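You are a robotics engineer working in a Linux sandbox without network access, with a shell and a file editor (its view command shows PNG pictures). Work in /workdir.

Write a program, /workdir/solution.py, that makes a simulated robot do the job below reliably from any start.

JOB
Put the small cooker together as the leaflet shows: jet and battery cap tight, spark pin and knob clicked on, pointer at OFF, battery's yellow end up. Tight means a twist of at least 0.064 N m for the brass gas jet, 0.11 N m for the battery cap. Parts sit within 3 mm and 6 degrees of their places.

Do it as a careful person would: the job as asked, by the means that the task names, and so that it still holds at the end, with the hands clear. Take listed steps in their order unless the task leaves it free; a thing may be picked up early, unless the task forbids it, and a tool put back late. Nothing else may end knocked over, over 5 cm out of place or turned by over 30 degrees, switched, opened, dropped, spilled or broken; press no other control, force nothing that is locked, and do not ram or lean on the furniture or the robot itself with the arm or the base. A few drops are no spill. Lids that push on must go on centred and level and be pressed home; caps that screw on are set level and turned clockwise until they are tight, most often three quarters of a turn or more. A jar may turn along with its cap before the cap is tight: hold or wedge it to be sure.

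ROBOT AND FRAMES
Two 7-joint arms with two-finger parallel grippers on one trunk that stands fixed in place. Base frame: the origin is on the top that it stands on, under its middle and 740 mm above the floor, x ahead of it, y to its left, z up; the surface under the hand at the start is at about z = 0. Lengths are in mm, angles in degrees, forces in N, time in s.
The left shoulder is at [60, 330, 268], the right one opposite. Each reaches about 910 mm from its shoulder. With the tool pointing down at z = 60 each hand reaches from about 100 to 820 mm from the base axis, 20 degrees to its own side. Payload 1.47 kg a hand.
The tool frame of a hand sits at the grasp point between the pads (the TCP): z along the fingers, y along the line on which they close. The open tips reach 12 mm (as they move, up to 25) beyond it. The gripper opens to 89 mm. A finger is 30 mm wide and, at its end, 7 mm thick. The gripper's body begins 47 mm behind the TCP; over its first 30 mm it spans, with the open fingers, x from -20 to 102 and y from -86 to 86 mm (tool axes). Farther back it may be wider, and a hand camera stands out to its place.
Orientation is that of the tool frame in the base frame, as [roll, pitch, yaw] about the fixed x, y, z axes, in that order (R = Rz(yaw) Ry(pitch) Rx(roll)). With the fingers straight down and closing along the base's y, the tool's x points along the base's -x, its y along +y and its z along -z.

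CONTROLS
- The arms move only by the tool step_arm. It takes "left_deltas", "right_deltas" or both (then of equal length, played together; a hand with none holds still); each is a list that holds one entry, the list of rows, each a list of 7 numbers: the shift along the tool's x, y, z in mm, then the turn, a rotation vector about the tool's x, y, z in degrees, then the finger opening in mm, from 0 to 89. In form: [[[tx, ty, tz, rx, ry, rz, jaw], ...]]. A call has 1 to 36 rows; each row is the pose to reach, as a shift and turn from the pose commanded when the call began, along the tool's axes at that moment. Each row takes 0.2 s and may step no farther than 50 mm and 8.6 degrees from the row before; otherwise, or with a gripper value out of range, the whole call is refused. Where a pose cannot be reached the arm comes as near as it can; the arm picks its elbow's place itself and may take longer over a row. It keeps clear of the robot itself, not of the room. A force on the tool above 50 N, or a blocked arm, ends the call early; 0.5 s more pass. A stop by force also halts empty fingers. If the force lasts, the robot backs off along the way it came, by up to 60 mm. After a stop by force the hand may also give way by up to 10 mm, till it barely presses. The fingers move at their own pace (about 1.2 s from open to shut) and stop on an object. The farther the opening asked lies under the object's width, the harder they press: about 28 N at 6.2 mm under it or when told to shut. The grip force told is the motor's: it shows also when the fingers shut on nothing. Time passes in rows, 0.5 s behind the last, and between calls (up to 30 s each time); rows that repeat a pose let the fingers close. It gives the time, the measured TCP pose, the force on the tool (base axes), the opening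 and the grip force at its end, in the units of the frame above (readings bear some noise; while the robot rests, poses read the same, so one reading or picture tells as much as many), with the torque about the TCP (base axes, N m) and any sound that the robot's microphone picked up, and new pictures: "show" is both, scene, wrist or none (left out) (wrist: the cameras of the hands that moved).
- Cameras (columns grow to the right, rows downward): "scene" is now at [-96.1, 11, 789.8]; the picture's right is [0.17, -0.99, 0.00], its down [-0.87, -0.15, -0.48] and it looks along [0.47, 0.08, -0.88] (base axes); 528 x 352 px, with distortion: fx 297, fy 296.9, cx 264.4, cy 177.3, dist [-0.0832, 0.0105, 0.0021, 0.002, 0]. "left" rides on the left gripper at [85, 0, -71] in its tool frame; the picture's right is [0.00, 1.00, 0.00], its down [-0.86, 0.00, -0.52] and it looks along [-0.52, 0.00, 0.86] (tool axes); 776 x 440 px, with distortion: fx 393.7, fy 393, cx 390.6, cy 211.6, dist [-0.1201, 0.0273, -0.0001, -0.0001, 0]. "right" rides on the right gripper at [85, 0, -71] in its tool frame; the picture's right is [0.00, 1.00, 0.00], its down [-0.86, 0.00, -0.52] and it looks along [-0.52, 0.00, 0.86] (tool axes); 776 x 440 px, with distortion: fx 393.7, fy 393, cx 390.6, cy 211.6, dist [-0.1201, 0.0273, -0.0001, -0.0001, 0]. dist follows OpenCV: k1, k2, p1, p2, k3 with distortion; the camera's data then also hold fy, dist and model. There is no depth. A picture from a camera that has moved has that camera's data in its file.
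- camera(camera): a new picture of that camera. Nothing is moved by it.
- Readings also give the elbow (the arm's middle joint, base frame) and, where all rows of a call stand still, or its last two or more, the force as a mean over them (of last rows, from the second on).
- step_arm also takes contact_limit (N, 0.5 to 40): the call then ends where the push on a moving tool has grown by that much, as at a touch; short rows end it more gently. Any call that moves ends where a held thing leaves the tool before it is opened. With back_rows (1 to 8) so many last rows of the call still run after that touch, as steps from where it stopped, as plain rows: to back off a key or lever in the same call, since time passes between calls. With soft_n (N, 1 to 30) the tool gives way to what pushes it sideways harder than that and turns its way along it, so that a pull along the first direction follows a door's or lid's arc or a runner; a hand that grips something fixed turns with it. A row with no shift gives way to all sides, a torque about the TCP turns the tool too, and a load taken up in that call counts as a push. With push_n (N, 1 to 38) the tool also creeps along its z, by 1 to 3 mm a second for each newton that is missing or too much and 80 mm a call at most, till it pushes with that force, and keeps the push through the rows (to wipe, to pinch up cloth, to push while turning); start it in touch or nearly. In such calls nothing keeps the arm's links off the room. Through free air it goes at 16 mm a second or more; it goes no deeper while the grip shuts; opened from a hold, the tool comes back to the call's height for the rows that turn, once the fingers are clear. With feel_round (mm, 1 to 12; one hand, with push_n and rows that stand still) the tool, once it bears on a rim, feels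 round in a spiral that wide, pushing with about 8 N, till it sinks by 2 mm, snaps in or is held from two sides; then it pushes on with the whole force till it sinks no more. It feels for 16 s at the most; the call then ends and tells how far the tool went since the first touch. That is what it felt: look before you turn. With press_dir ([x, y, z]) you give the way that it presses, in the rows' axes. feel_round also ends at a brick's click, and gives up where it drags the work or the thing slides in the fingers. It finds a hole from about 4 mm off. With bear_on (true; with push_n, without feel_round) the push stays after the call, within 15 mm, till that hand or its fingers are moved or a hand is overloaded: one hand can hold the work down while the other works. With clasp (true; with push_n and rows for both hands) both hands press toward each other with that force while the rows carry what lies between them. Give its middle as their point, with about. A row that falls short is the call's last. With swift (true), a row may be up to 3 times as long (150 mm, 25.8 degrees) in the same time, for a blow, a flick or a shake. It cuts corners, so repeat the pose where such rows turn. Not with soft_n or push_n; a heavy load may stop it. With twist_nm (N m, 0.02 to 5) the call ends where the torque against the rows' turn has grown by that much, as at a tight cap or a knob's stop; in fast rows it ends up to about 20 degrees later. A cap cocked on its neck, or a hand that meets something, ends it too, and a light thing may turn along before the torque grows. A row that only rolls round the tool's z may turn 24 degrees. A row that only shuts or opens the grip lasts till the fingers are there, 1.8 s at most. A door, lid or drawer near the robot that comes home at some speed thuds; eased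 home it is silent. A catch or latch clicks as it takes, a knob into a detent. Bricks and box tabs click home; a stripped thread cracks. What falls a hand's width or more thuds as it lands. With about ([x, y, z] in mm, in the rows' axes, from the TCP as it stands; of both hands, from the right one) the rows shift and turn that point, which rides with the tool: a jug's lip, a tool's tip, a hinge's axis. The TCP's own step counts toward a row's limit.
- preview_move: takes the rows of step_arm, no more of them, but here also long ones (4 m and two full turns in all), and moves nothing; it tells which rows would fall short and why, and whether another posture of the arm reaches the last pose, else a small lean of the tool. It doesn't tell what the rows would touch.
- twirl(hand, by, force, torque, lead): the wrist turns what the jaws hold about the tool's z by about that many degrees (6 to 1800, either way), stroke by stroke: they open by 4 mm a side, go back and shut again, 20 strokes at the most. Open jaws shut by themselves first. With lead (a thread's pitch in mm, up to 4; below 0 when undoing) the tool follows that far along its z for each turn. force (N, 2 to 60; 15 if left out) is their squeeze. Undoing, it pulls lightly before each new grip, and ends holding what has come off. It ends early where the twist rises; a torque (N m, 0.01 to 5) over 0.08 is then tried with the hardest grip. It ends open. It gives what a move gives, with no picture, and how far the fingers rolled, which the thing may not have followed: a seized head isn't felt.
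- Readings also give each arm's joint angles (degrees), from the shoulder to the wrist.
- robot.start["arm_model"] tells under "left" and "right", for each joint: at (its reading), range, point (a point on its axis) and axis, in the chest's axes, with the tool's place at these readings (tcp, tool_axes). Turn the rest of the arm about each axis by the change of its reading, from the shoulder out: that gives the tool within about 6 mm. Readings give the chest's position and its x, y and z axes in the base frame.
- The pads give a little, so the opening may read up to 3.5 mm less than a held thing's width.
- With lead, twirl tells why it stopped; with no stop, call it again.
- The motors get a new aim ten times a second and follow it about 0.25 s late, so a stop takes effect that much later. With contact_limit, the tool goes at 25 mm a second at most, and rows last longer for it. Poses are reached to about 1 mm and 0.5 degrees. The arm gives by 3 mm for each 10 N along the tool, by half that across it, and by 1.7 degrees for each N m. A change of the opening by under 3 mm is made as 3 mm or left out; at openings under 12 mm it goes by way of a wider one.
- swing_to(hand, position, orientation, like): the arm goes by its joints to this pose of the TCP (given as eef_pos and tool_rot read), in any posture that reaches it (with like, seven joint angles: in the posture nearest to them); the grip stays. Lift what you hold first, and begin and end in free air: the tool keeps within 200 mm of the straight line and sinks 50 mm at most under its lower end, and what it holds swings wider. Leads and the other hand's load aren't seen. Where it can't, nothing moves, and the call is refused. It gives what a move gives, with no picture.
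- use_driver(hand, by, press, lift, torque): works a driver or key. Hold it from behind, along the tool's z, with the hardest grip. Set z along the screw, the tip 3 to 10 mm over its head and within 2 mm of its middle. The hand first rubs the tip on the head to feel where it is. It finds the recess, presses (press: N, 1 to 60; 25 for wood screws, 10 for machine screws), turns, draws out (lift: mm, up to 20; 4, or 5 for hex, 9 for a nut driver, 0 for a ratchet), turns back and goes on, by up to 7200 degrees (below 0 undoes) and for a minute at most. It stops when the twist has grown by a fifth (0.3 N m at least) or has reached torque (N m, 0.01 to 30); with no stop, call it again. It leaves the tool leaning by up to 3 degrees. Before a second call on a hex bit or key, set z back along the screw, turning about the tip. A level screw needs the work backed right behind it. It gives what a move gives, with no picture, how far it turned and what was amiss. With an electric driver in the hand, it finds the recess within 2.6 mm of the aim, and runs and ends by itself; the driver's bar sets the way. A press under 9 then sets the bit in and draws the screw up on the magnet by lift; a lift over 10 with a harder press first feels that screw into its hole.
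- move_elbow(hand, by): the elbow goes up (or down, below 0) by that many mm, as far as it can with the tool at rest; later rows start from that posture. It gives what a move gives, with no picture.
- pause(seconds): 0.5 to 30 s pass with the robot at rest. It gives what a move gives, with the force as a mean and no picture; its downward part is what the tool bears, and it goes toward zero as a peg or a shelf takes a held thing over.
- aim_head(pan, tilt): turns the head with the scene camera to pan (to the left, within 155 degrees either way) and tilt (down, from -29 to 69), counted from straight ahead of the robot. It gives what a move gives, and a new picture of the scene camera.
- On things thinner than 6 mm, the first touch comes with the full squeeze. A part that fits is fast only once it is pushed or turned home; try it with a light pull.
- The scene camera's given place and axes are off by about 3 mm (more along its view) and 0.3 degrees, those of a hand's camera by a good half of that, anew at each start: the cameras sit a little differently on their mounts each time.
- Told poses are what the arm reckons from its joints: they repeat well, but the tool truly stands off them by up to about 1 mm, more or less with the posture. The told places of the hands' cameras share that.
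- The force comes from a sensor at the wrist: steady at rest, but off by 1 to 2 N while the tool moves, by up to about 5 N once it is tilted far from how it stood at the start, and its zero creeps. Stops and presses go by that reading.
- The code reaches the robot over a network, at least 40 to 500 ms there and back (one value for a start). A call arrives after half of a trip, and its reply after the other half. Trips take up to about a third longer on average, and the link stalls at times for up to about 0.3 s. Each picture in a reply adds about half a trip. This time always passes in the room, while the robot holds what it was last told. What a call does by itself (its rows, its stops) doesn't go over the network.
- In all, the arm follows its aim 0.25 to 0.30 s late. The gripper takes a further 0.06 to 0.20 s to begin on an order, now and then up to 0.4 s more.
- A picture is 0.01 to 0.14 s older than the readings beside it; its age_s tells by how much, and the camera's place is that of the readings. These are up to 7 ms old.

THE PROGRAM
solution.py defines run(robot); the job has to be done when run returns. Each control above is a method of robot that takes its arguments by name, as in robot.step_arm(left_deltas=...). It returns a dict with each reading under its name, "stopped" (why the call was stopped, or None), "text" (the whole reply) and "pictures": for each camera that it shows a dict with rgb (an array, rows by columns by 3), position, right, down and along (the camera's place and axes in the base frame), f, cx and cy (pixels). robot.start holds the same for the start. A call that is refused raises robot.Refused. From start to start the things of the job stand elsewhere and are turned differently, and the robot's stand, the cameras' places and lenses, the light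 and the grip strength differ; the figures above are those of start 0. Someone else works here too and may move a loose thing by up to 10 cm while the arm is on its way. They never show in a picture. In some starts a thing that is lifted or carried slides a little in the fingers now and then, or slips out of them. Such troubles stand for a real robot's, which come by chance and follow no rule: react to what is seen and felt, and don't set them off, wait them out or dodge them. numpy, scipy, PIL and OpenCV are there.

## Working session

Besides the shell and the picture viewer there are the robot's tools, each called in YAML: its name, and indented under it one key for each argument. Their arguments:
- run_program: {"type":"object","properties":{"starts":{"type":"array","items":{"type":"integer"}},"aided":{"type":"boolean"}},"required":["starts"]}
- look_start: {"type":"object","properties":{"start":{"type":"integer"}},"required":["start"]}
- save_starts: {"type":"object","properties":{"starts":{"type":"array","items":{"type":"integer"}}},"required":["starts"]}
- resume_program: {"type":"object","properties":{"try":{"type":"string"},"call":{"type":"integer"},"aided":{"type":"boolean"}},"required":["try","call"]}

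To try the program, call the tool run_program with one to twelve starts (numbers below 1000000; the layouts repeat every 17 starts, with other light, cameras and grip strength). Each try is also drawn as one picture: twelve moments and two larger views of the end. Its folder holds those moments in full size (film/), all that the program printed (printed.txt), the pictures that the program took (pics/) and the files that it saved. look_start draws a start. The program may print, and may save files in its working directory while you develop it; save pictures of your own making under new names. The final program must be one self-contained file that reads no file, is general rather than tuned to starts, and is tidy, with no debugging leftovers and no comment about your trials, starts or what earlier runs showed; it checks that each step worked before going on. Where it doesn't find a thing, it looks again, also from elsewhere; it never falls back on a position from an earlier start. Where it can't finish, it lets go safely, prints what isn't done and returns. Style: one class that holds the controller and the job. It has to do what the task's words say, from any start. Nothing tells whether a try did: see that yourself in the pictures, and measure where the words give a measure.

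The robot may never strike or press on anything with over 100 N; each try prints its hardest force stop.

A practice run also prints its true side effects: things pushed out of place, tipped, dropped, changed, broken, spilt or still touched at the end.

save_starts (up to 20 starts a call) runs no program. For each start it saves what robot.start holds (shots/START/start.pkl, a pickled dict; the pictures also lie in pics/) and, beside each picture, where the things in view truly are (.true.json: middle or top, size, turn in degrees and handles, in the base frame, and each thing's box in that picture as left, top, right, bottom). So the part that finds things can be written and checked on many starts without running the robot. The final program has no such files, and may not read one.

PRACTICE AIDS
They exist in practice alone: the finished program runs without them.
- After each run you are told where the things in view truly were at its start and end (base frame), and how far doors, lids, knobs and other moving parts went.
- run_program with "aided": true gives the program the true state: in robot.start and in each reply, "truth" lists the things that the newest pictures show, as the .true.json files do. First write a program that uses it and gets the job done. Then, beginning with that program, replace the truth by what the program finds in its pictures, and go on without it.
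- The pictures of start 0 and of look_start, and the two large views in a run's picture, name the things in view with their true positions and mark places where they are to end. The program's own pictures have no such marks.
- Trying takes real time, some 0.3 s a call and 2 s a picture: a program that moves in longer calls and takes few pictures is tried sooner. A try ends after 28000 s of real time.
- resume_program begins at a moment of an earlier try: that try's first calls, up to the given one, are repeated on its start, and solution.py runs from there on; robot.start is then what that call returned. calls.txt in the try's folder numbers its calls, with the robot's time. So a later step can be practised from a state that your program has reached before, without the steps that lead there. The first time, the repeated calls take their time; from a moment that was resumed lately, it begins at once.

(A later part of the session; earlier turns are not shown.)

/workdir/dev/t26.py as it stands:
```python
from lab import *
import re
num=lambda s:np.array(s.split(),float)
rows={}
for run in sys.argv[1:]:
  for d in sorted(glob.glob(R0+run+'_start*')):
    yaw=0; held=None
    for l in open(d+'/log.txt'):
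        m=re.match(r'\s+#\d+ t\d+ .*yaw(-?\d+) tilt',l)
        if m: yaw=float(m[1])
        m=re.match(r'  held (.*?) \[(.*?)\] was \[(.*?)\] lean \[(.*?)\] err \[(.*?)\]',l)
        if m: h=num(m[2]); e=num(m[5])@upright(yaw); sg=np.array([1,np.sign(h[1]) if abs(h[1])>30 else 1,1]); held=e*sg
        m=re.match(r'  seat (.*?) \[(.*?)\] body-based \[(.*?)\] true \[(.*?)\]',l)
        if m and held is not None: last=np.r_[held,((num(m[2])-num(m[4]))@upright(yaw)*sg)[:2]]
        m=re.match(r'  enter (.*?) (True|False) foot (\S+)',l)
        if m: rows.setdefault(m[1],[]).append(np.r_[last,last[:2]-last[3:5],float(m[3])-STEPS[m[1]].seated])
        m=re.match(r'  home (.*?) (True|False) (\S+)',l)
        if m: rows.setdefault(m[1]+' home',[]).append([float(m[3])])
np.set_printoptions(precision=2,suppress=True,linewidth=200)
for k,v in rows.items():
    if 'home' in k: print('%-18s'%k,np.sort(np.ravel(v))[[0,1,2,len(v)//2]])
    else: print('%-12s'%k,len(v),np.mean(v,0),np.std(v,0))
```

run_program:
  starts: [120,127,129,130,133,136,139,140,142,143,148,152]
  aided: true

```text
start 120: the program ran to its end; ended at 858 s after 443 calls; force stops 0; side effects: none; picture: runs/040_start120/film.png
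truly, at the start (base frame, mm): small cooker body middle [282.0, 131.0, 45.0], turned -84.0 degrees; burner cup middle [161.0, 584.0, 21.0], turned -49.0 degrees; drip ring middle [334.0, -160.0, 10.0], turned -87.0 degrees; brass flame ring middle [181.0, 435.0, 14.0], turned 69.0 degrees; burner crown middle [203.0, 358.0, 13.0], turned -90.0 degrees; round pot stand middle [348.0, 440.0, 29.0], turned -90.0 degrees; knob collar middle [195.0, -115.0, 9.0], turned -81.0 degrees; ignition battery middle [385.0, -272.0, 29.0], turned -87.0 degrees; brass gas jet middle [245.0, -279.0, 14.0], turned 93.0 degrees; spark pin middle [315.0, -276.0, 26.0], turned 93.0 degrees; flame knob middle [196.0, -206.0, 18.0], turned -37.0 degrees; battery cap middle [180.0, -282.0, 17.0], turned 93.0 degrees; leaflet middle [576.0, 82.0, 133.0], turned -89.0 degrees; burner tray middle [303.0, 440.0, 7.0], turned -90.0 degrees; fittings tray middle [281.0, -192.0, 9.0], turned -87.0 degrees
truly, at the end (base frame, mm): small cooker body middle [282.0, 131.0, 45.0], turned -84.0 degrees; burner cup middle [276.0, 189.0, 71.0], turned -59.0 degrees; drip ring middle [275.0, 188.0, 76.0], turned -33.0 degrees; brass flame ring middle [276.0, 189.0, 94.0], turned 120.0 degrees; burner crown middle [276.0, 189.0, 105.0], turned -129.0 degrees; round pot stand middle [275.0, 188.0, 95.0], turned -175.0 degrees; knob collar middle [238.0, 45.0, 75.0], turned -90.0 degrees; spark pin middle [313.0, 192.0, 72.0], turned -121.0 degrees; flame knob middle [238.0, 44.0, 93.0], turned -84.0 degrees; battery cap middle [344.0, 55.0, 83.0], turned 69.0 degrees; burner tray middle [303.0, 440.0, 7.0], turned -90.0 degrees; fittings tray middle [281.0, -192.0, 9.0], turned -87.0 degrees;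 leaflet middle [576.0, 82.0, 133.0], turned -89.0 degrees
burner cup tries 3 felt 0
slid drip ring [-0.   1.4  5.9] 2
drip ring tries 3 felt 0
slid flame ring [-1.3 -0.2  1.2] 3
done 11 calls 443 elbow gap 139 fold 177 real 1573

start 127: the program ran to its end; ended at 828 s after 458 calls; force stops 0; side effects: none; picture: runs/040_start127/film.png
truly, at the start (base frame, mm): small cooker body middle [215.0, 16.0, 45.0], turned -86.0 degrees; drip ring middle [332.0, -280.0, 10.0], turned -89.0 degrees; brass flame ring middle [180.0, 342.0, 14.0], turned 150.0 degrees; burner crown middle [200.0, 265.0, 13.0], turned -90.0 degrees; round pot stand middle [344.0, 348.0, 29.0], turned -90.0 degrees; knob collar middle [192.0, -240.0, 9.0], turned -89.0 degrees; ignition battery middle [379.0, -395.0, 29.0], turned -89.0 degrees; spark pin middle [309.0, -396.0, 26.0], turned 91.0 degrees; flame knob middle [223.0, -306.0, 18.0], turned 100.0 degrees; battery cap middle [174.0, -397.0, 17.0], turned 91.0 degrees; leaflet middle [570.0, -36.0, 133.0], turned -88.0 degrees; fittings tray middle [278.0, -311.0, 9.0], turned -89.0 degrees
truly, at the end (base frame, mm): small cooker body middle [215.0, 16.0, 45.0], turned -86.0 degrees; burner cup middle [212.0, 73.0, 71.0], turned 20.0 degrees; drip ring middle [211.0, 73.0, 76.0], turned -83.0 degrees; brass flame ring middle [213.0, 72.0, 94.0], turned 108.0 degrees; burner crown middle [213.0, 73.0, 105.0], turned -121.0 degrees; round pot stand middle [211.0, 73.0, 95.0], turned -86.0 degrees; knob collar middle [168.0, -69.0, 75.0], turned -131.0 degrees; spark pin middle [249.0, 76.0, 72.0], turned -63.0 degrees; flame knob middle [168.0, -70.0, 93.0], turned -87.0 degrees; battery cap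 middle [275.0, -63.0, 83.0], turned 99.0 degrees; fittings tray middle [278.0, -311.0, 9.0], turned -89.0 degrees; burner tray middle [299.0, 348.0, 7.0], turned -90.0 degrees
jet tries 3 felt 0
slid drip ring [-0.   0.4  5.2] 2
flame ring tries 2 felt 18
slid crown [-0.9 -0.4  7.2] 7
slid crown [ 1.9  0.6 -0.8] 3
collar tries 1 felt 13
pot stand tries 2 felt 0
done 11 calls 458 elbow gap 219 fold 178 real 1550

start 129: the program ran to its end; ended at 783 s after 386 calls; force stops 0; side effects: none; picture: runs/040_start129/film.png
truly, at the start (base frame, mm): small cooker body middle [308.0, -127.0, 45.0], turned 22.0 degrees; burner cup middle [253.0, 268.0, 25.0], turned -90.0 degrees; drip ring middle [372.0, -394.0, 10.0], turned 74.0 degrees; brass flame ring middle [87.0, 200.0, 10.0], turned 180.0 degrees; burner crown middle [253.0, 108.0, 13.0], turned -90.0 degrees; round pot stand middle [398.0, 190.0, 29.0], turned -90.0 degrees; knob collar middle [231.0, -370.0, 9.0], turned 102.0 degrees; ignition battery middle [448.0, -531.0, 29.0], turned -92.0 degrees; brass gas jet middle [308.0, -527.0, 14.0], turned 88.0 degrees; spark pin middle [378.0, -529.0, 26.0], turned 88.0 degrees; flame knob middle [224.0, -450.0, 18.0], turned 49.0 degrees; battery cap middle [243.0, -525.0, 17.0], turned 88.0 degrees; leaflet middle [618.0, -115.0, 133.0], turned -90.0 degrees; burner tray middle [353.0, 190.0, 7.0], turned -90.0 degrees
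truly, at the end (base frame, mm): small cooker body middle [307.0, -127.0, 45.0], turned 22.0 degrees; burner cup middle [254.0, -149.0, 71.0], turned -98.0 degrees; drip ring middle [255.0, -148.0, 76.0], turned 80.0 degrees; brass flame ring middle [254.0, -149.0, 94.0], turned 37.0 degrees; burner crown middle [254.0, -148.0, 105.0], turned -158.0 degrees; round pot stand middle [255.0, -149.0, 95.0], turned -158.0 degrees; knob collar middle [404.0, -145.0, 75.0], turned -175.0 degrees; spark pin middle [240.0, -114.0, 72.0], turned 108.0 degrees; flame knob middle [403.0, -144.0, 93.0], turned 22.0 degrees; battery cap middle [363.0, -45.0, 83.0], turned -129.0 degrees; fittings tray middle [350.0, -443.0, 9.0], turned -92.0 degrees; burner tray middle [353.0, 190.0, 7.0], turned -90.0 degrees
knob tries 2 felt 0
done 11 calls 386 elbow gap 339 fold 178 real 1444

start 130: the program ran to its end; ended at 812 s after 381 calls; force stops 0; side effects: none; picture: runs/040_start130/film.png
truly, at the start (base frame, mm): small cooker body middle [315.0, -132.0, 45.0], turned -89.0 degrees; burner cup middle [132.0, 184.0, 21.0], turned -163.0 degrees; drip ring middle [412.0, -417.0, 10.0], turned -103.0 degrees; brass flame ring middle [230.0, 289.0, 15.0], turned -102.0 degrees; burner crown middle [253.0, 108.0, 13.0], turned -90.0 degrees; round pot stand middle [398.0, 190.0, 29.0], turned -90.0 degrees; knob collar middle [259.0, -381.0, 9.0], turned -94.0 degrees; ignition battery middle [432.0, -551.0, 29.0], turned -94.0 degrees; brass gas jet middle [293.0, -541.0, 14.0], turned 86.0 degrees; spark pin middle [362.0, -546.0, 26.0], turned 86.0 degrees; flame knob middle [279.0, -467.0, 18.0], turned -168.0 degrees; battery cap middle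 [228.0, -536.0, 17.0], turned 86.0 degrees; leaflet middle [628.0, -103.0, 133.0], turned -89.0 degrees; burner tray middle [353.0, 190.0, 7.0], turned -90.0 degrees; fittings tray middle [339.0, -459.0, 9.0], turned -94.0 degrees
truly, at the end (base frame, mm): small cooker body middle [315.0, -133.0, 45.0], turned -89.0 degrees; burner cup middle [314.0, -75.0, 71.0], turned 138.0 degrees; drip ring middle [314.0, -75.0, 76.0], turned -13.0 degrees; brass flame ring middle [315.0, -75.0, 94.0], turned -56.0 degrees; burner crown middle [314.0, -76.0, 105.0], turned -134.0 degrees; round pot stand middle [314.0, -76.0, 95.0], turned -89.0 degrees; knob collar middle [265.0, -216.0, 75.0], turned -107.0 degrees; spark pin middle [352.0, -74.0, 72.0], turned -115.0 degrees; flame knob middle [265.0, -216.0, 93.0], turned -89.0 degrees; battery cap middle [372.0, -214.0, 83.0], turned 135.0 degrees; fittings tray middle [339.0, -459.0, 9.0], turned -94.0 degrees; burner tray middle [353.0, 190.0, 7.0], turned -90.0 degrees
done 11 calls 381 elbow gap 364 fold 172 real 1362

start 133: the program ran to its end; ended at 797 s after 386 calls; force stops 0; side effects: none; picture: runs/040_start133/film.png
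truly, at the start (base frame, mm): small cooker body middle [357.0, 167.0, 45.0], turned 97.0 degrees; burner cup middle [85.0, 641.0, 21.0], turned 64.0 degrees; drip ring middle [408.0, -126.0, 10.0], turned -90.0 degrees; brass flame ring middle [62.0, 506.0, 10.0], turned -178.0 degrees; burner crown middle [253.0, 408.0, 13.0], turned -90.0 degrees; round pot stand middle [398.0, 490.0, 29.0], turned -90.0 degrees; knob collar middle [289.0, -90.0, 9.0], turned 48.0 degrees; ignition battery middle [454.0, -241.0, 29.0], turned -90.0 degrees; brass gas jet middle [314.0, -242.0, 14.0], turned 90.0 degrees; spark pin middle [384.0, -241.0, 26.0], turned 90.0 degrees; flame knob middle [231.0, -178.0, 18.0], turned 108.0 degrees; battery cap middle [249.0, -242.0, 17.0], turned 90.0 degrees; burner tray middle [353.0, 490.0, 7.0], turned -90.0 degrees; fittings tray middle [353.0, -157.0, 9.0], turned -90.0 degrees; leaflet middle [626.0, 173.0, 133.0], turned -89.0 degrees
truly, at the end (base frame, mm): small cooker body middle [357.0, 166.0, 45.0], turned 97.0 degrees; burner cup middle [364.0, 109.0, 71.0], turned 55.0 degrees; drip ring middle [365.0, 109.0, 76.0], turned -68.0 degrees; brass flame ring middle [364.0, 109.0, 94.0], turned 69.0 degrees; burner crown middle [364.0, 109.0, 105.0], turned -76.0 degrees; round pot stand middle [364.0, 109.0, 95.0], turned -82.0 degrees; knob collar middle [399.0, 254.0, 75.0], turned 47.0 degrees; spark pin middle [327.0, 105.0, 72.0], turned 95.0 degrees; flame knob middle [399.0, 255.0, 93.0], turned 97.0 degrees; battery cap middle [293.0, 242.0, 83.0], turned -153.0 degrees; burner tray middle [353.0, 490.0, 7.0], turned -90.0 degrees; fittings tray middle [353.0, -157.0, 9.0], turned -90.0 degrees; leaflet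 middle [626.0, 173.0, 133.0], turned -89.0 degrees
done 11 calls 386 elbow gap 133 fold 178 real 1373

start 136: the program ran to its end; ended at 784 s after 416 calls; force stops 0; side effects: none; picture: runs/040_start136/film.png
truly, at the start (base frame, mm): small cooker body middle [281.0, 82.0, 45.0], turned -87.0 degrees; burner cup middle [225.0, 508.0, 25.0], turned -27.0 degrees; drip ring middle [380.0, -249.0, 10.0], turned -102.0 degrees; brass flame ring middle [222.0, 401.0, 14.0], turned 79.0 degrees; burner crown middle [238.0, 327.0, 13.0], turned -92.0 degrees; round pot stand middle [387.0, 403.0, 29.0], turned -92.0 degrees; knob collar middle [223.0, -148.0, 9.0], turned -176.0 degrees; ignition battery middle [400.0, -371.0, 29.0], turned -102.0 degrees; flame knob middle [235.0, -259.0, 18.0], turned -52.0 degrees; battery cap middle [200.0, -328.0, 17.0], turned 78.0 degrees; leaflet middle [622.0, 71.0, 133.0], turned -87.0 degrees; fittings tray middle [320.0, -267.0, 9.0], turned -102.0 degrees; burner tray middle [341.0, 405.0, 7.0], turned -92.0 degrees
truly, at the end (base frame, mm): small cooker body middle [281.0, 82.0, 45.0], turned -87.0 degrees; burner cup middle [279.0, 140.0, 71.0], turned -144.0 degrees; drip ring middle [278.0, 140.0, 76.0], turned -41.0 degrees; brass flame ring middle [279.0, 140.0, 94.0], turned 126.0 degrees; burner crown middle [279.0, 139.0, 105.0], turned -14.0 degrees; round pot stand middle [278.0, 139.0, 95.0], turned -87.0 degrees; knob collar middle [233.0, -2.0, 75.0], turned -158.0 degrees; spark pin middle [316.0, 142.0, 72.0], turned -157.0 degrees; flame knob middle [233.0, -3.0, 93.0], turned -87.0 degrees; battery cap middle [340.0, 3.0, 83.0], turned -155.0 degrees; burner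 tray middle [341.0, 405.0, 7.0], turned -92.0 degrees; fittings tray middle [322.0, -268.0, 9.0], turned -102.0 degrees
done 11 calls 416 elbow gap 135 fold 179 real 1412

start 139: the program ran to its end; ended at 914 s after 383 calls; force stops 0; side effects: none; picture: runs/040_start139/film.png
truly, at the start (base frame, mm): small cooker body middle [285.0, -123.0, 45.0], turned -93.0 degrees; burner cup middle [132.0, 210.0, 21.0], turned 166.0 degrees; drip ring middle [385.0, -427.0, 10.0], turned -96.0 degrees; brass flame ring middle [218.0, 339.0, 12.0], turned 40.0 degrees; burner crown middle [253.0, 108.0, 13.0], turned -90.0 degrees; round pot stand middle [398.0, 190.0, 29.0], turned -90.0 degrees; knob collar middle [250.0, -372.0, 9.0], turned -96.0 degrees; ignition battery middle [419.0, -546.0, 29.0], turned -96.0 degrees; brass gas jet middle [279.0, -533.0, 14.0], turned 84.0 degrees; spark pin middle [349.0, -540.0, 26.0], turned 84.0 degrees; flame knob middle [242.0, -454.0, 18.0], turned -46.0 degrees; battery cap middle [215.0, -527.0, 17.0], turned 84.0 degrees; leaflet middle [616.0, -114.0, 133.0], turned -90.0 degrees; burner tray middle [353.0, 190.0, 7.0], turned -90.0 degrees; fittings tray middle [327.0, -452.0, 9.0], turned -96.0 degrees
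truly, at the end (base frame, mm): small cooker body middle [285.0, -123.0, 45.0], turned -93.0 degrees; burner cup middle [288.0, -66.0, 71.0], turned -122.0 degrees; drip ring middle [288.0, -66.0, 76.0], turned -24.0 degrees; brass flame ring middle [289.0, -66.0, 94.0], turned -143.0 degrees; burner crown middle [289.0, -65.0, 105.0], turned -47.0 degrees; round pot stand middle [288.0, -67.0, 95.0], turned -93.0 degrees; knob collar middle [228.0, -202.0, 75.0], turned -99.0 degrees; spark pin middle [326.0, -68.0, 72.0], turned -124.0 degrees; flame knob middle [228.0, -203.0, 93.0], turned -93.0 degrees; battery cap middle [335.0, -209.0, 83.0], turned -144.0 degrees; fittings tray middle [327.0, -452.0, 9.0], turned -96.0 degrees; burner tray middle [353.0, 190.0, 7.0], turned -90.0 degrees
crown tries 2 felt 0
done 11 calls 383 elbow gap 327 fold 178 real 1507

start 140: the program ran to its end; ended at 784 s after 370 calls; force stops 0; side effects: none; picture: runs/040_start140/film.png
truly, at the start (base frame, mm): small cooker body middle [320.0, 66.0, 45.0], turned -93.0 degrees; burner cup middle [83.0, 458.0, 21.0], turned -104.0 degrees; drip ring middle [408.0, -210.0, 10.0], turned -90.0 degrees; brass flame ring middle [255.0, 412.0, 14.0], turned 26.0 degrees; burner crown middle [253.0, 308.0, 13.0], turned -90.0 degrees; round pot stand middle [398.0, 390.0, 29.0], turned -90.0 degrees; knob collar middle [289.0, -166.0, 9.0], turned -113.0 degrees; ignition battery middle [453.0, -325.0, 29.0], turned -90.0 degrees; brass gas jet middle [313.0, -325.0, 14.0], turned 90.0 degrees; spark pin middle [383.0, -325.0, 26.0], turned 90.0 degrees; flame knob middle [268.0, -250.0, 18.0], turned -40.0 degrees; battery cap middle [248.0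, -325.0, 17.0], turned 90.0 degrees; fittings tray middle [353.0, -240.0, 9.0], turned -90.0 degrees; leaflet middle [621.0, 118.0, 133.0], turned -91.0 degrees
truly, at the end (base frame, mm): small cooker body middle [319.0, 66.0, 45.0], turned -93.0 degrees; burner cup middle [322.0, 123.0, 71.0], turned -167.0 degrees; drip ring middle [322.0, 123.0, 76.0], turned -48.0 degrees; brass flame ring middle [322.0, 123.0, 94.0], turned 27.0 degrees; burner crown middle [321.0, 123.0, 105.0], turned -78.0 degrees; round pot stand middle [323.0, 123.0, 95.0], turned 178.0 degrees; knob collar middle [263.0, -14.0, 75.0], turned -85.0 degrees; spark pin middle [359.0, 121.0, 72.0], turned -167.0 degrees; flame knob middle [264.0, -14.0, 93.0], turned -93.0 degrees; battery cap middle [370.0, -19.0, 83.0], turned -179.0 degrees; burner tray middle [353.0, 390.0, 7.0], turned -90.0 degrees; fittings tray middle [353.0, -240.0, 9.0], turned -90.0 degrees
slid flame ring [0.8 0.3 6.2] 0
flame ring tries 3 felt 0
done 11 calls 370 elbow gap 171 fold 178 real 1343

start 142: the program ran to its end; ended at 865 s after 381 calls; force stops 0; side effects: none; picture: runs/040_start142/film.png
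truly, at the start (base frame, mm): small cooker body middle [262.0, 134.0, 45.0], turned -170.0 degrees; drip ring middle [408.0, -110.0, 10.0], turned -90.0 degrees; brass flame ring middle [253.0, 482.0, 14.0], turned -90.0 degrees; burner crown middle [253.0, 408.0, 13.0], turned -90.0 degrees; round pot stand middle [398.0, 490.0, 29.0], turned -90.0 degrees; knob collar middle [242.0, -74.0, 9.0], turned -1.0 degrees; ignition battery middle [453.0, -225.0, 29.0], turned -90.0 degrees; brass gas jet middle [313.0, -225.0, 14.0], turned 90.0 degrees; spark pin middle [383.0, -225.0, 26.0], turned 90.0 degrees; flame knob middle [283.0, -152.0, 18.0], turned 39.0 degrees; battery cap middle [248.0, -225.0, 17.0], turned 90.0 degrees; fittings tray middle [353.0, -140.0, 9.0], turned -90.0 degrees; burner tray middle [353.0, 490.0, 7.0], turned -90.0 degrees; leaflet middle [618.0, 185.0, 133.0], turned -90.0 degrees
truly, at the end (base frame, mm): small cooker body middle [262.0, 134.0, 45.0], turned -170.0 degrees; burner cup middle [318.0, 144.0, 71.0], turned 91.0 degrees; drip ring middle [318.0, 145.0, 76.0], turned -95.0 degrees; brass flame ring middle [319.0, 144.0, 94.0], turned -155.0 degrees; burner crown middle [318.0, 144.0, 105.0], turned -89.0 degrees; round pot stand middle [318.0, 144.0, 95.0], turned -170.0 degrees; knob collar middle [172.0, 170.0, 75.0], turned 55.0 degrees; spark pin middle [325.0, 107.0, 72.0], turned 168.0 degrees; flame knob middle [171.0, 170.0, 93.0], turned -169.0 degrees; battery cap middle [190.0, 65.0, 83.0], turned 109.0 degrees; burner tray middle [353.0, 490.0, 7.0], turned -90.0 degrees; fittings tray middle [353.0, -140.0, 9.0], turned -90.0 degrees; leaflet middle [618.0, 185.0, 133.0], turned -90.0 degrees
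slid battery cap [ 1.   0.  -8.1] 0
slid battery cap [ 3.3 -0.8 -1.3] 11
slid pot stand [ 1.7 -0.5 12.8] 5
done 11 calls 381 elbow gap 130 fold 179 real 1461

start 143: the program ran to its end; ended at 709 s after 357 calls; force stops 0; side effects: none; picture: runs/040_start143/film.png
truly, at the start (base frame, mm): small cooker body middle [261.0, 97.0, 45.0], turned -173.0 degrees; burner cup middle [155.0, 509.0, 21.0], turned 98.0 degrees; drip ring middle [402.0, -216.0, 10.0], turned -96.0 degrees; brass flame ring middle [253.0, 382.0, 14.0], turned -90.0 degrees; burner crown middle [253.0, 308.0, 13.0], turned -90.0 degrees; round pot stand middle [398.0, 390.0, 29.0], turned -90.0 degrees; knob collar middle [236.0, -148.0, 9.0], turned 135.0 degrees; ignition battery middle [435.0, -335.0, 29.0], turned -96.0 degrees; brass gas jet middle [296.0, -321.0, 14.0], turned 84.0 degrees; spark pin middle [366.0, -328.0, 26.0], turned 84.0 degrees; flame knob middle [260.0, -229.0, 18.0], turned -30.0 degrees; battery cap middle [232.0, -315.0, 17.0], turned 84.0 degrees; leaflet middle [618.0, 85.0, 133.0], turned -90.0 degrees; burner tray middle [353.0, 390.0, 7.0], turned -90.0 degrees; fittings tray middle [345.0, -241.0, 9.0], turned -96.0 degrees
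truly, at the end (base frame, mm): small cooker body middle [262.0, 97.0, 45.0], turned -173.0 degrees; burner cup middle [319.0, 104.0, 71.0], turned 15.0 degrees; drip ring middle [319.0, 104.0, 76.0], turned -73.0 degrees; brass flame ring middle [319.0, 104.0, 94.0], turned -83.0 degrees; burner crown middle [319.0, 104.0, 105.0], turned -143.0 degrees; round pot stand middle [319.0, 104.0, 95.0], turned -172.0 degrees; knob collar middle [173.0, 137.0, 75.0], turned 128.0 degrees; spark pin middle [323.0, 67.0, 72.0], turned 178.0 degrees; flame knob middle [173.0, 137.0, 93.0], turned -173.0 degrees; battery cap middle [187.0, 31.0, 83.0], turned 95.0 degrees; burner tray middle [353.0, 390.0, 7.0], turned -90.0 degrees; fittings tray middle [345.0, -241.0, 9.0], turned -96.0 degrees; leaflet middle [618.0, 85.0, 133.0], turned -90.0 degrees
done 11 calls 357 elbow gap 137 fold 178 real 1275

start 148: the program ran to its end; ended at 793 s after 386 calls; force stops 0; side effects: none; picture: runs/040_start148/film.png
truly, at the start (base frame, mm): small cooker body middle [248.0, 85.0, 45.0], turned -171.0 degrees; drip ring middle [358.0, -210.0, 10.0], turned -90.0 degrees; brass flame ring middle [197.0, 398.0, 14.0], turned -90.0 degrees; burner crown middle [197.0, 324.0, 13.0], turned -90.0 degrees; round pot stand middle [343.0, 405.0, 29.0], turned -90.0 degrees; knob collar middle [182.0, -160.0, 9.0], turned 23.0 degrees; ignition battery middle [403.0, -325.0, 29.0], turned -90.0 degrees; brass gas jet middle [263.0, -325.0, 14.0], turned 90.0 degrees; spark pin middle [333.0, -325.0, 26.0], turned 90.0 degrees; flame knob middle [218.0, -250.0, 18.0], turned -40.0 degrees; battery cap middle [198.0, -325.0, 17.0], turned 90.0 degrees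; fittings tray middle [303.0, -240.0, 9.0], turned -90.0 degrees; leaflet middle [571.0, 72.0, 133.0], turned -92.0 degrees; burner tray middle [298.0, 405.0, 7.0], turned -90.0 degrees
truly, at the end (base frame, mm): small cooker body middle [248.0, 85.0, 45.0], turned -171.0 degrees; burner cup middle [305.0, 94.0, 71.0], turned 62.0 degrees; drip ring middle [306.0, 93.0, 76.0], turned -66.0 degrees; brass flame ring middle [306.0, 93.0, 94.0], turned -52.0 degrees; burner crown middle [305.0, 93.0, 105.0], turned -22.0 degrees; round pot stand middle [305.0, 92.0, 95.0], turned -81.0 degrees; knob collar middle [158.0, 123.0, 75.0], turned 2.0 degrees; spark pin middle [311.0, 57.0, 72.0], turned -148.0 degrees; flame knob middle [159.0, 124.0, 93.0], turned -171.0 degrees; battery cap middle [175.0, 18.0, 83.0], turned 89.0 degrees; burner tray middle [298.0, 405.0, 7.0], turned -90.0 degrees; fittings tray middle [303.0, -240.0, 9.0], turned -90.0 degrees
done 11 calls 386 elbow gap 208 fold 179 real 1462

start 152: the program ran to its end; ended at 805 s after 376 calls; force stops 0; side effects: none; picture: runs/040_start152/film.png
truly, at the start (base frame, mm): small cooker body middle [274.0, -15.0, 45.0], turned -170.0 degrees; burner cup middle [221.0, 435.0, 21.0], turned 137.0 degrees; drip ring middle [406.0, -308.0, 10.0], turned -91.0 degrees; brass flame ring middle [219.0, 319.0, 14.0], turned -73.0 degrees; burner crown middle [214.0, 203.0, 13.0], turned -94.0 degrees; round pot stand middle [364.0, 275.0, 29.0], turned -94.0 degrees; knob collar middle [241.0, -243.0, 9.0], turned -73.0 degrees; ignition battery middle [449.0, -424.0, 29.0], turned -91.0 degrees; brass gas jet middle [309.0, -422.0, 14.0], turned 89.0 degrees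; spark pin middle [379.0, -423.0, 26.0], turned 89.0 degrees; battery cap middle [244.0, -421.0, 17.0], turned 89.0 degrees; leaflet middle [620.0, 114.0, 133.0], turned -92.0 degrees; fittings tray middle [351.0, -337.0, 9.0], turned -91.0 degrees; burner tray middle [319.0, 278.0, 7.0], turned -94.0 degrees
truly, at the end (base frame, mm): small cooker body middle [274.0, -14.0, 45.0], turned -170.0 degrees; burner cup middle [331.0, -4.0, 71.0], turned -3.0 degrees; drip ring middle [330.0, -4.0, 76.0], turned -67.0 degrees; brass flame ring middle [331.0, -5.0, 94.0], turned 12.0 degrees; burner crown middle [330.0, -4.0, 105.0], turned -99.0 degrees; round pot stand middle [330.0, -5.0, 95.0], turned -170.0 degrees; knob collar middle [183.0, 22.0, 75.0], turned -48.0 degrees; spark pin middle [337.0, -41.0, 72.0], turned -170.0 degrees; flame knob middle [183.0, 22.0, 93.0], turned -170.0 degrees; battery cap middle [202.0, -83.0, 83.0], turned 163.0 degrees; fittings tray middle [351.0, -337.0, 9.0], turned -91.0 degrees; burner tray middle [319.0, 278.0, 7.0], turned -94.0 degrees
done 11 calls 376 elbow gap 237 fold 174 real 1362
```

```bash
cd /workdir/dev; cat lg; ./lg 040 127 "flame ring" 70 | cut -c1-190
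```

```text
#!/bin/bash
f=/workdir/runs/$(printf %03d $((10#$1)))_start$2/log.txt
awk -v s="STEP $3 call" '/^STEP/{p=index($0,s)==1} p' $f | { if [ -z "$5" ]; then grep -v "^   #.*[^P] *$\|see body.*True\|  seat" ; else cat; fi; } | sed 's/ommanded pose now lies.*got//; s/truetilt/tt/; s/  */ /g; s/yaw-\?0\.0 //g; s/tilt0\.0 //; s/tilt0 //; s/.contact_limit.: /cl/; s/step_ //; s/\[ /[/g; s/ it found no way.*//' | cut -c1-150 | head -${4:-40}
STEP flame ring call 208 real 794
 plan flame ring m 0.8 to [212. 73.5 83.9] left [9. 0. 31.6] lean 12 cost 1088 0.4s
 see flame ring 0.74 True [177. 341.6 3.9] tilt3.3 err [-2.4 -0.3 0.9] tt 2 [213]
 grip flame ring False
 plan flame ring m 0.8 to [212. 73.5 83.9] left [-7. 0. 31.3] lean 0 cost 798 0.5s
 see flame ring 0.82 True [177.2 341.5 3.9] tilt3.3 err [-2.2 -0.4 0.9] tt 2 [219]
 see flame ring 0.82 True [177.4 341.6 4.3] tilt3.3 err [-2.1 -0.3 1.3] tt 2 [219, 221]
 see flame ring 0.83 True [177.4 341.7 4.5] tilt3.3 err [-2. -0.3 1.5] tt 2 [219, 221, 223]
 grip flame ring True
 refused 227 swing_to
 refused 229 swing_to
 held flame ring [-7.1 0. 31. ] was [-7.1 0. 31. ] lean [0. 0. -0.] err [-1.1 0.4 -0.3] tt 1
 held flame ring [-7.2 0. 31. ] was [-7.1 0. 31. ] lean [0. 0. -0.] err [-1.1 1. -0.1] tt 1
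 enter flame ring True foot 84.0 calls 18
 home flame ring True 0.70 [0.9 1.2 0. 0. -0. 0. ] err [-0. 0.1 -0.1] tt 0
```

```bash
cd /workdir/dev; python3 t26.py 040 2>&1 | tail -40; grep -h "HEARD" ../runs/040_start*/log.txt | sed 's/.*HEARD//' | sed 's/rolled.*//; s/\[[0-9 -]*\]//; s/ELBOW.*//; s/[0-9.]\+//g' | sort | uniq -c
```

```text
jet          12 [-0.28  0.02  0.17 -0.12 -0.14 -0.16  0.16  2.74] [0.32 0.38 0.46 0.58 0.69 0.53 0.63 0.65]
jet home           [0.6  0.63 0.64 0.66]
spark pin    12 [-0.61 -0.16  0.07 -0.18 -0.19 -0.43  0.03  1.28] [0.52 0.53 0.25 0.67 0.49 0.72 0.36 0.32]
spark pin home     [0.58 0.59 0.59 0.63]
burner cup   12 [-0.45 -0.03 -0.07 -0.28 -0.01 -0.17 -0.02  0.21] [0.36 0.45 0.29 0.58 0.31 0.45 0.41 0.16]
burner cup home    [0.7  0.72 0.73 0.81]
drip ring    12 [-0.56  0.26 -0.61 -0.18 -0.28 -0.38  0.54  0.13] [0.48 0.47 0.52 0.73 0.43 0.52 0.41 0.18]
drip ring home     [0.62 0.62 0.65 0.72]
flame ring   12 [-0.57  0.11 -0.02 -0.25  0.25 -0.32 -0.14  0.18] [0.43 0.35 0.27 0.71 0.63 0.73 0.46 0.18]
flame ring home    [0.7  0.76 0.76 0.78]
crown        12 [-0.07 -0.1  -0.3  -0.24  0.16  0.17 -0.26  0.3 ] [0.63 0.44 0.58 0.83 0.98 1.22 0.89 0.56]
crown home         [0.59 0.62 0.65 0.78]
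collar       12 [-0.16  0.11 -0.31 -0.2   0.25  0.04 -0.14  0.34] [0.46 0.41 0.51 0.58 0.68 0.85 0.63 0.77]
collar home        [0.86 0.87 0.87 0.9 ]
knob         12 [-0.38  0.33  0.02  0.18  0.67 -0.56 -0.34  1.35] [0.54 0.33 0.61 0.55 0.54 0.67 0.66 0.7 ]
knob home          [0.57 0.58 0.6  0.66]
battery      12 [-0.17 -0.02  0.14  0.19  0.19 -0.36 -0.21 -0.07] [0.45 0.57 0.28 0.68 0.61 0.67 0.47 0.31]
battery home       [0.63 0.73 0.74 0.8 ]
battery cap  12 [-1.09  0.23 -0.41 -0.46  0.28 -0.63 -0.04  4.76] [0.46 0.42 0.61 0.69 0.54 0.57 0.51 0.33]
battery cap home   [0.52 0.53 0.54 0.69]
pot stand    12 [ 0.15  0.07 -0.09 -0.4  -0.07  0.55  0.14  0.15] [0.35 0.32 0.41 0.4  0.71 0.49 0.72 0.18]
pot stand home     [0.56 0.58 0.66 0.77]
     24  snap   
```

```bash
cd /workdir/dev; mkdir -p bak40; cp p_*.py debug.py bak40/; TOP="{'jet': 35, 'spark pin': 15, 'burner cup': 35, 'battery': 12, 'battery cap': 45}" ./mk
```

```text
(no output)
```

run_program:
  starts: [120,129,133,143,148,152]
  aided: true

```text
start 120: the program ran to its end; ended at 1053 s after 556 calls; force stops 0; side effects: pressed on wallx- with the arm or base; picture: runs/041_start120/film.png
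truly, at the start (base frame, mm): small cooker body middle [282.0, 131.0, 45.0], turned -84.0 degrees; burner cup middle [161.0, 584.0, 21.0], turned -49.0 degrees; drip ring middle [334.0, -160.0, 10.0], turned -87.0 degrees; brass flame ring middle [181.0, 435.0, 14.0], turned 69.0 degrees; burner crown middle [203.0, 358.0, 13.0], turned -90.0 degrees; round pot stand middle [348.0, 440.0, 29.0], turned -90.0 degrees; knob collar middle [195.0, -115.0, 9.0], turned -81.0 degrees; ignition battery middle [385.0, -272.0, 29.0], turned -87.0 degrees; brass gas jet middle [245.0, -279.0, 14.0], turned 93.0 degrees; spark pin middle [315.0, -276.0, 26.0], turned 93.0 degrees; flame knob middle [196.0, -206.0, 18.0], turned -37.0 degrees; battery cap middle [180.0, -282.0, 17.0], turned 93.0 degrees; leaflet middle [576.0, 82.0, 133.0], turned -89.0 degrees; burner tray middle [303.0, 440.0, 7.0], turned -90.0 degrees; fittings tray middle [281.0, -192.0, 9.0], turned -87.0 degrees
truly, at the end (base frame, mm): small cooker body middle [282.0, 131.0, 45.0], turned -85.0 degrees; burner cup middle [276.0, 189.0, 71.0], turned -41.0 degrees; drip ring middle [334.0, -159.0, 10.0], turned -87.0 degrees; burner crown middle [203.0, 358.0, 13.0], turned -90.0 degrees; round pot stand middle [348.0, 440.0, 29.0], turned -90.0 degrees; knob collar middle [195.0, -115.0, 9.0], turned -81.0 degrees; ignition battery middle [344.0, 54.0, 65.0], turned -37.0 degrees; brass gas jet middle [276.0, 189.0, 66.0], turned 71.0 degrees; spark pin middle [313.0, 192.0, 72.0], turned 34.0 degrees; flame knob middle [196.0, -206.0, 18.0], turned -37.0 degrees; battery cap middle [344.0, 54.0, 83.0], turned 51.0 degrees; burner tray middle [303.0, 440.0, 7.0], turned -90.0 degrees; fittings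 tray middle [281.0, -192.0, 9.0], turned -87.0 degrees; leaflet middle [576.0, 82.0, 133.0], turned -89.0 degrees
jet tries 2 felt 0
spark pin tries 4 felt 7
burner cup tries 3 felt 0
battery tries 10 felt 0
battery cap tries 2 felt 0
done 5 calls 556 elbow gap 107 fold 179 real 1479

start 129: the program ran to its end; ended at 903 s after 448 calls; force stops 0; side effects: none; picture: runs/041_start129/film.png
truly, at the start (base frame, mm): small cooker body middle [308.0, -127.0, 45.0], turned 22.0 degrees; burner cup middle [253.0, 268.0, 25.0], turned -90.0 degrees; drip ring middle [372.0, -394.0, 10.0], turned 74.0 degrees; brass flame ring middle [87.0, 200.0, 10.0], turned 180.0 degrees; burner crown middle [253.0, 108.0, 13.0], turned -90.0 degrees; round pot stand middle [398.0, 190.0, 29.0], turned -90.0 degrees; knob collar middle [231.0, -370.0, 9.0], turned 102.0 degrees; ignition battery middle [448.0, -531.0, 29.0], turned -92.0 degrees; brass gas jet middle [308.0, -527.0, 14.0], turned 88.0 degrees; spark pin middle [378.0, -529.0, 26.0], turned 88.0 degrees; flame knob middle [224.0, -450.0, 18.0], turned 49.0 degrees; battery cap middle [243.0, -525.0, 17.0], turned 88.0 degrees; leaflet middle [618.0, -115.0, 133.0], turned -90.0 degrees; burner tray middle [353.0, 190.0, 7.0], turned -90.0 degrees
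truly, at the end (base frame, mm): small cooker body middle [308.0, -127.0, 45.0], turned 22.0 degrees; burner cup middle [254.0, -148.0, 71.0], turned 158.0 degrees; drip ring middle [372.0, -394.0, 10.0], turned 74.0 degrees; brass flame ring middle [87.0, 200.0, 10.0], turned 180.0 degrees; burner crown middle [253.0, 108.0, 13.0], turned -90.0 degrees; round pot stand middle [398.0, 190.0, 29.0], turned -90.0 degrees; knob collar middle [231.0, -370.0, 9.0], turned 102.0 degrees; brass gas jet middle [254.0, -148.0, 66.0], turned 172.0 degrees; spark pin middle [240.0, -114.0, 72.0], turned -46.0 degrees; flame knob middle [224.0, -450.0, 18.0], turned 49.0 degrees; battery cap middle [364.0, -45.0, 83.0], turned 166.0 degrees; fittings tray middle [350.0, -443.0, 9.0], turned -92.0 degrees; burner tray middle [353.0, 190.0, 7.0], turned -90.0 degrees; leaflet middle [611.0, 795.0, 133.0], turned -90.0 degrees
jet tries 3 felt 0
spark pin tries 3 felt 0
burner cup tries 2 felt 0
battery tries 6 felt 0
battery cap tries 2 felt 0
done 5 calls 448 elbow gap 327 fold 181 real 1215

start 133: the program ran to its end; ended at 1261 s after 524 calls; force stops 0; side effects: none; picture: runs/041_start133/film.png
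truly, at the start (base frame, mm): small cooker body middle [357.0, 167.0, 45.0], turned 97.0 degrees; burner cup middle [85.0, 641.0, 21.0], turned 64.0 degrees; drip ring middle [408.0, -126.0, 10.0], turned -90.0 degrees; brass flame ring middle [62.0, 506.0, 10.0], turned -178.0 degrees; burner crown middle [253.0, 408.0, 13.0], turned -90.0 degrees; round pot stand middle [398.0, 490.0, 29.0], turned -90.0 degrees; knob collar middle [289.0, -90.0, 9.0], turned 48.0 degrees; ignition battery middle [454.0, -241.0, 29.0], turned -90.0 degrees; brass gas jet middle [314.0, -242.0, 14.0], turned 90.0 degrees; spark pin middle [384.0, -241.0, 26.0], turned 90.0 degrees; flame knob middle [231.0, -178.0, 18.0], turned 108.0 degrees; battery cap middle [249.0, -242.0, 17.0], turned 90.0 degrees; burner tray middle [353.0, 490.0, 7.0], turned -90.0 degrees; fittings tray middle [353.0, -157.0, 9.0], turned -90.0 degrees; leaflet middle [626.0, 173.0, 133.0], turned -89.0 degrees
truly, at the end (base frame, mm): small cooker body middle [357.0, 166.0, 45.0], turned 97.0 degrees; burner cup middle [180.0, 657.0, 21.0], turned 132.0 degrees; drip ring middle [408.0, -126.0, 10.0], turned -90.0 degrees; brass flame ring middle [62.0, 506.0, 10.0], turned -178.0 degrees; burner crown middle [253.0, 408.0, 13.0], turned -90.0 degrees; round pot stand middle [398.0, 490.0, 29.0], turned -90.0 degrees; knob collar middle [289.0, -90.0, 9.0], turned 48.0 degrees; ignition battery middle [477.0, -255.0, 19.0], turned -128.0 degrees; brass gas jet middle [364.0, 109.0, 66.0], turned -173.0 degrees; flame knob middle [231.0, -178.0, 18.0], turned 108.0 degrees; battery cap middle [293.0, 242.0, 83.0], turned -150.0 degrees; burner tray middle [353.0, 490.0, 7.0], turned -90.0 degrees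; fittings tray middle [353.0, -157.0, 9.0], turned -90.0 degrees; leaflet middle [626.0, 173.0, 133.0], turned -89.0 degrees
jet tries 2 felt 0
spark pin tries 2 felt 0
FAILED the burner cup is not to be found
FAILED the battery is not to be found
battery cap tries 2 felt 0
done 5 calls 524 elbow gap 130 fold 177 real 1745

start 143: the program ran to its end; ended at 1012 s after 517 calls; force stops 0; side effects: pressed on wallx- with the arm or base; picture: runs/041_start143/film.png
truly, at the start (base frame, mm): small cooker body middle [261.0, 97.0, 45.0], turned -173.0 degrees; burner cup middle [155.0, 509.0, 21.0], turned 98.0 degrees; drip ring middle [402.0, -216.0, 10.0], turned -96.0 degrees; brass flame ring middle [253.0, 382.0, 14.0], turned -90.0 degrees; burner crown middle [253.0, 308.0, 13.0], turned -90.0 degrees; round pot stand middle [398.0, 390.0, 29.0], turned -90.0 degrees; knob collar middle [236.0, -148.0, 9.0], turned 135.0 degrees; ignition battery middle [435.0, -335.0, 29.0], turned -96.0 degrees; brass gas jet middle [296.0, -321.0, 14.0], turned 84.0 degrees; spark pin middle [366.0, -328.0, 26.0], turned 84.0 degrees; flame knob middle [260.0, -229.0, 18.0], turned -30.0 degrees; battery cap middle [232.0, -315.0, 17.0], turned 84.0 degrees; leaflet middle [618.0, 85.0, 133.0], turned -90.0 degrees; burner tray middle [353.0, 390.0, 7.0], turned -90.0 degrees; fittings tray middle [345.0, -241.0, 9.0], turned -96.0 degrees
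truly, at the end (base frame, mm): small cooker body middle [262.0, 97.0, 45.0], turned -173.0 degrees; burner cup middle [318.0, 104.0, 71.0], turned 80.0 degrees; drip ring middle [402.0, -216.0, 10.0], turned -96.0 degrees; brass flame ring middle [253.0, 382.0, 14.0], turned -90.0 degrees; burner crown middle [253.0, 308.0, 13.0], turned -90.0 degrees; round pot stand middle [398.0, 390.0, 29.0], turned -90.0 degrees; knob collar middle [236.0, -148.0, 9.0], turned 135.0 degrees; ignition battery middle [431.0, -358.0, 23.0], turned 24.0 degrees; brass gas jet middle [319.0, 104.0, 66.0], turned 173.0 degrees; spark pin middle [323.0, 67.0, 72.0], turned 117.0 degrees; flame knob middle [260.0, -229.0, 18.0], turned -30.0 degrees; battery cap middle [187.0, 31.0, 83.0], turned 155.0 degrees; burner tray middle [353.0, 390.0, 7.0], turned -90.0 degrees; fittings tray middle [345.0, -241.0, 9.0], turned -96.0 degrees; leaflet middle [618.0, 85.0, 133.0], turned -90.0 degrees
jet tries 2 felt 0
spark pin tries 4 felt 0
burner cup tries 2 felt 0
FAILED the battery is not to be found
battery cap tries 2 felt 0
done 5 calls 517 elbow gap 104 fold 181 real 1425

start 148: the program ran to its end; ended at 1225 s after 653 calls; force stops 0; side effects: pressed on wallx- with the arm or base; picture: runs/041_start148/film.png
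truly, at the start (base frame, mm): small cooker body middle [248.0, 85.0, 45.0], turned -171.0 degrees; drip ring middle [358.0, -210.0, 10.0], turned -90.0 degrees; brass flame ring middle [197.0, 398.0, 14.0], turned -90.0 degrees; burner crown middle [197.0, 324.0, 13.0], turned -90.0 degrees; round pot stand middle [343.0, 405.0, 29.0], turned -90.0 degrees; knob collar middle [182.0, -160.0, 9.0], turned 23.0 degrees; ignition battery middle [403.0, -325.0, 29.0], turned -90.0 degrees; brass gas jet middle [263.0, -325.0, 14.0], turned 90.0 degrees; spark pin middle [333.0, -325.0, 26.0], turned 90.0 degrees; flame knob middle [218.0, -250.0, 18.0], turned -40.0 degrees; battery cap middle [198.0, -325.0, 17.0], turned 90.0 degrees; fittings tray middle [303.0, -240.0, 9.0], turned -90.0 degrees; leaflet middle [571.0, 72.0, 133.0], turned -92.0 degrees; burner tray middle [298.0, 405.0, 7.0], turned -90.0 degrees
truly, at the end (base frame, mm): small cooker body middle [248.0, 85.0, 45.0], turned -171.0 degrees; burner cup middle [305.0, 93.0, 71.0], turned -153.0 degrees; drip ring middle [350.0, -210.0, 10.0], turned -91.0 degrees; brass flame ring middle [197.0, 398.0, 14.0], turned -90.0 degrees; burner crown middle [197.0, 324.0, 13.0], turned -90.0 degrees; round pot stand middle [343.0, 405.0, 29.0], turned -90.0 degrees; knob collar middle [175.0, -156.0, 9.0], turned 22.0 degrees; ignition battery middle [427.0, -318.0, 11.0], turned 164.0 degrees; brass gas jet middle [305.0, 94.0, 66.0], turned -140.0 degrees; spark pin middle [311.0, 57.0, 72.0], turned 77.0 degrees; flame knob middle [209.0, -247.0, 18.0], turned -41.0 degrees; battery cap middle [165.0, -334.0, 17.0], turned 88.0 degrees; burner tray middle [298.0, 405.0, 7.0], turned -90.0 degrees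; fittings tray middle [294.0, -239.0, 9.0], turned -91.0 degrees; leaflet middle [571.0, 72.0, 133.0], turned -92.0 degrees
jet tries 3 felt 0
spark pin tries 3 felt 0
burner cup tries 4 felt 0
FAILED the battery would not go into its place
battery tries 5 felt 0
FAILED the battery cap is not to be found
battery cap tries 2 felt 0
done 5 calls 653 elbow gap 95 fold 182 real 1637

start 152: the program ran to its end; ended at 1567 s after 735 calls; force stops 0; side effects: none; picture: runs/041_start152/film.png
truly, at the start (base frame, mm): small cooker body middle [274.0, -15.0, 45.0], turned -170.0 degrees; burner cup middle [221.0, 435.0, 21.0], turned 137.0 degrees; drip ring middle [406.0, -308.0, 10.0], turned -91.0 degrees; brass flame ring middle [219.0, 319.0, 14.0], turned -73.0 degrees; burner crown middle [214.0, 203.0, 13.0], turned -94.0 degrees; round pot stand middle [364.0, 275.0, 29.0], turned -94.0 degrees; knob collar middle [241.0, -243.0, 9.0], turned -73.0 degrees; ignition battery middle [449.0, -424.0, 29.0], turned -91.0 degrees; brass gas jet middle [309.0, -422.0, 14.0], turned 89.0 degrees; spark pin middle [379.0, -423.0, 26.0], turned 89.0 degrees; battery cap middle [244.0, -421.0, 17.0], turned 89.0 degrees; leaflet middle [620.0, 114.0, 133.0], turned -92.0 degrees; fittings tray middle [351.0, -337.0, 9.0], turned -91.0 degrees; burner tray middle [319.0, 278.0, 7.0], turned -94.0 degrees
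truly, at the end (base frame, mm): small cooker body middle [274.0, -15.0, 45.0], turned -170.0 degrees; burner cup middle [331.0, -4.0, 71.0], turned 84.0 degrees; drip ring middle [406.0, -309.0, 10.0], turned -91.0 degrees; brass flame ring middle [219.0, 319.0, 14.0], turned -73.0 degrees; burner crown middle [214.0, 203.0, 13.0], turned -94.0 degrees; round pot stand middle [364.0, 275.0, 29.0], turned -94.0 degrees; knob collar middle [241.0, -243.0, 9.0], turned -73.0 degrees; brass gas jet middle [331.0, -5.0, 66.0], turned -118.0 degrees; spark pin middle [390.0, -455.0, 10.0], turned 89.0 degrees; flame knob middle [223.0, -362.0, 18.0], turned 159.0 degrees; battery cap middle [203.0, -84.0, 83.0], turned 107.0 degrees; fittings tray middle [351.0, -338.0, 9.0], turned -91.0 degrees; burner tray middle [319.0, 278.0, 7.0], turned -94.0 degrees
jet tries 4 felt 0
FAILED the spark pin is not to be found
burner cup tries 2 felt 0
battery tries 3 felt 0
battery cap tries 2 felt 0
done 5 calls 735 elbow gap 102 fold 181 real 2045
```

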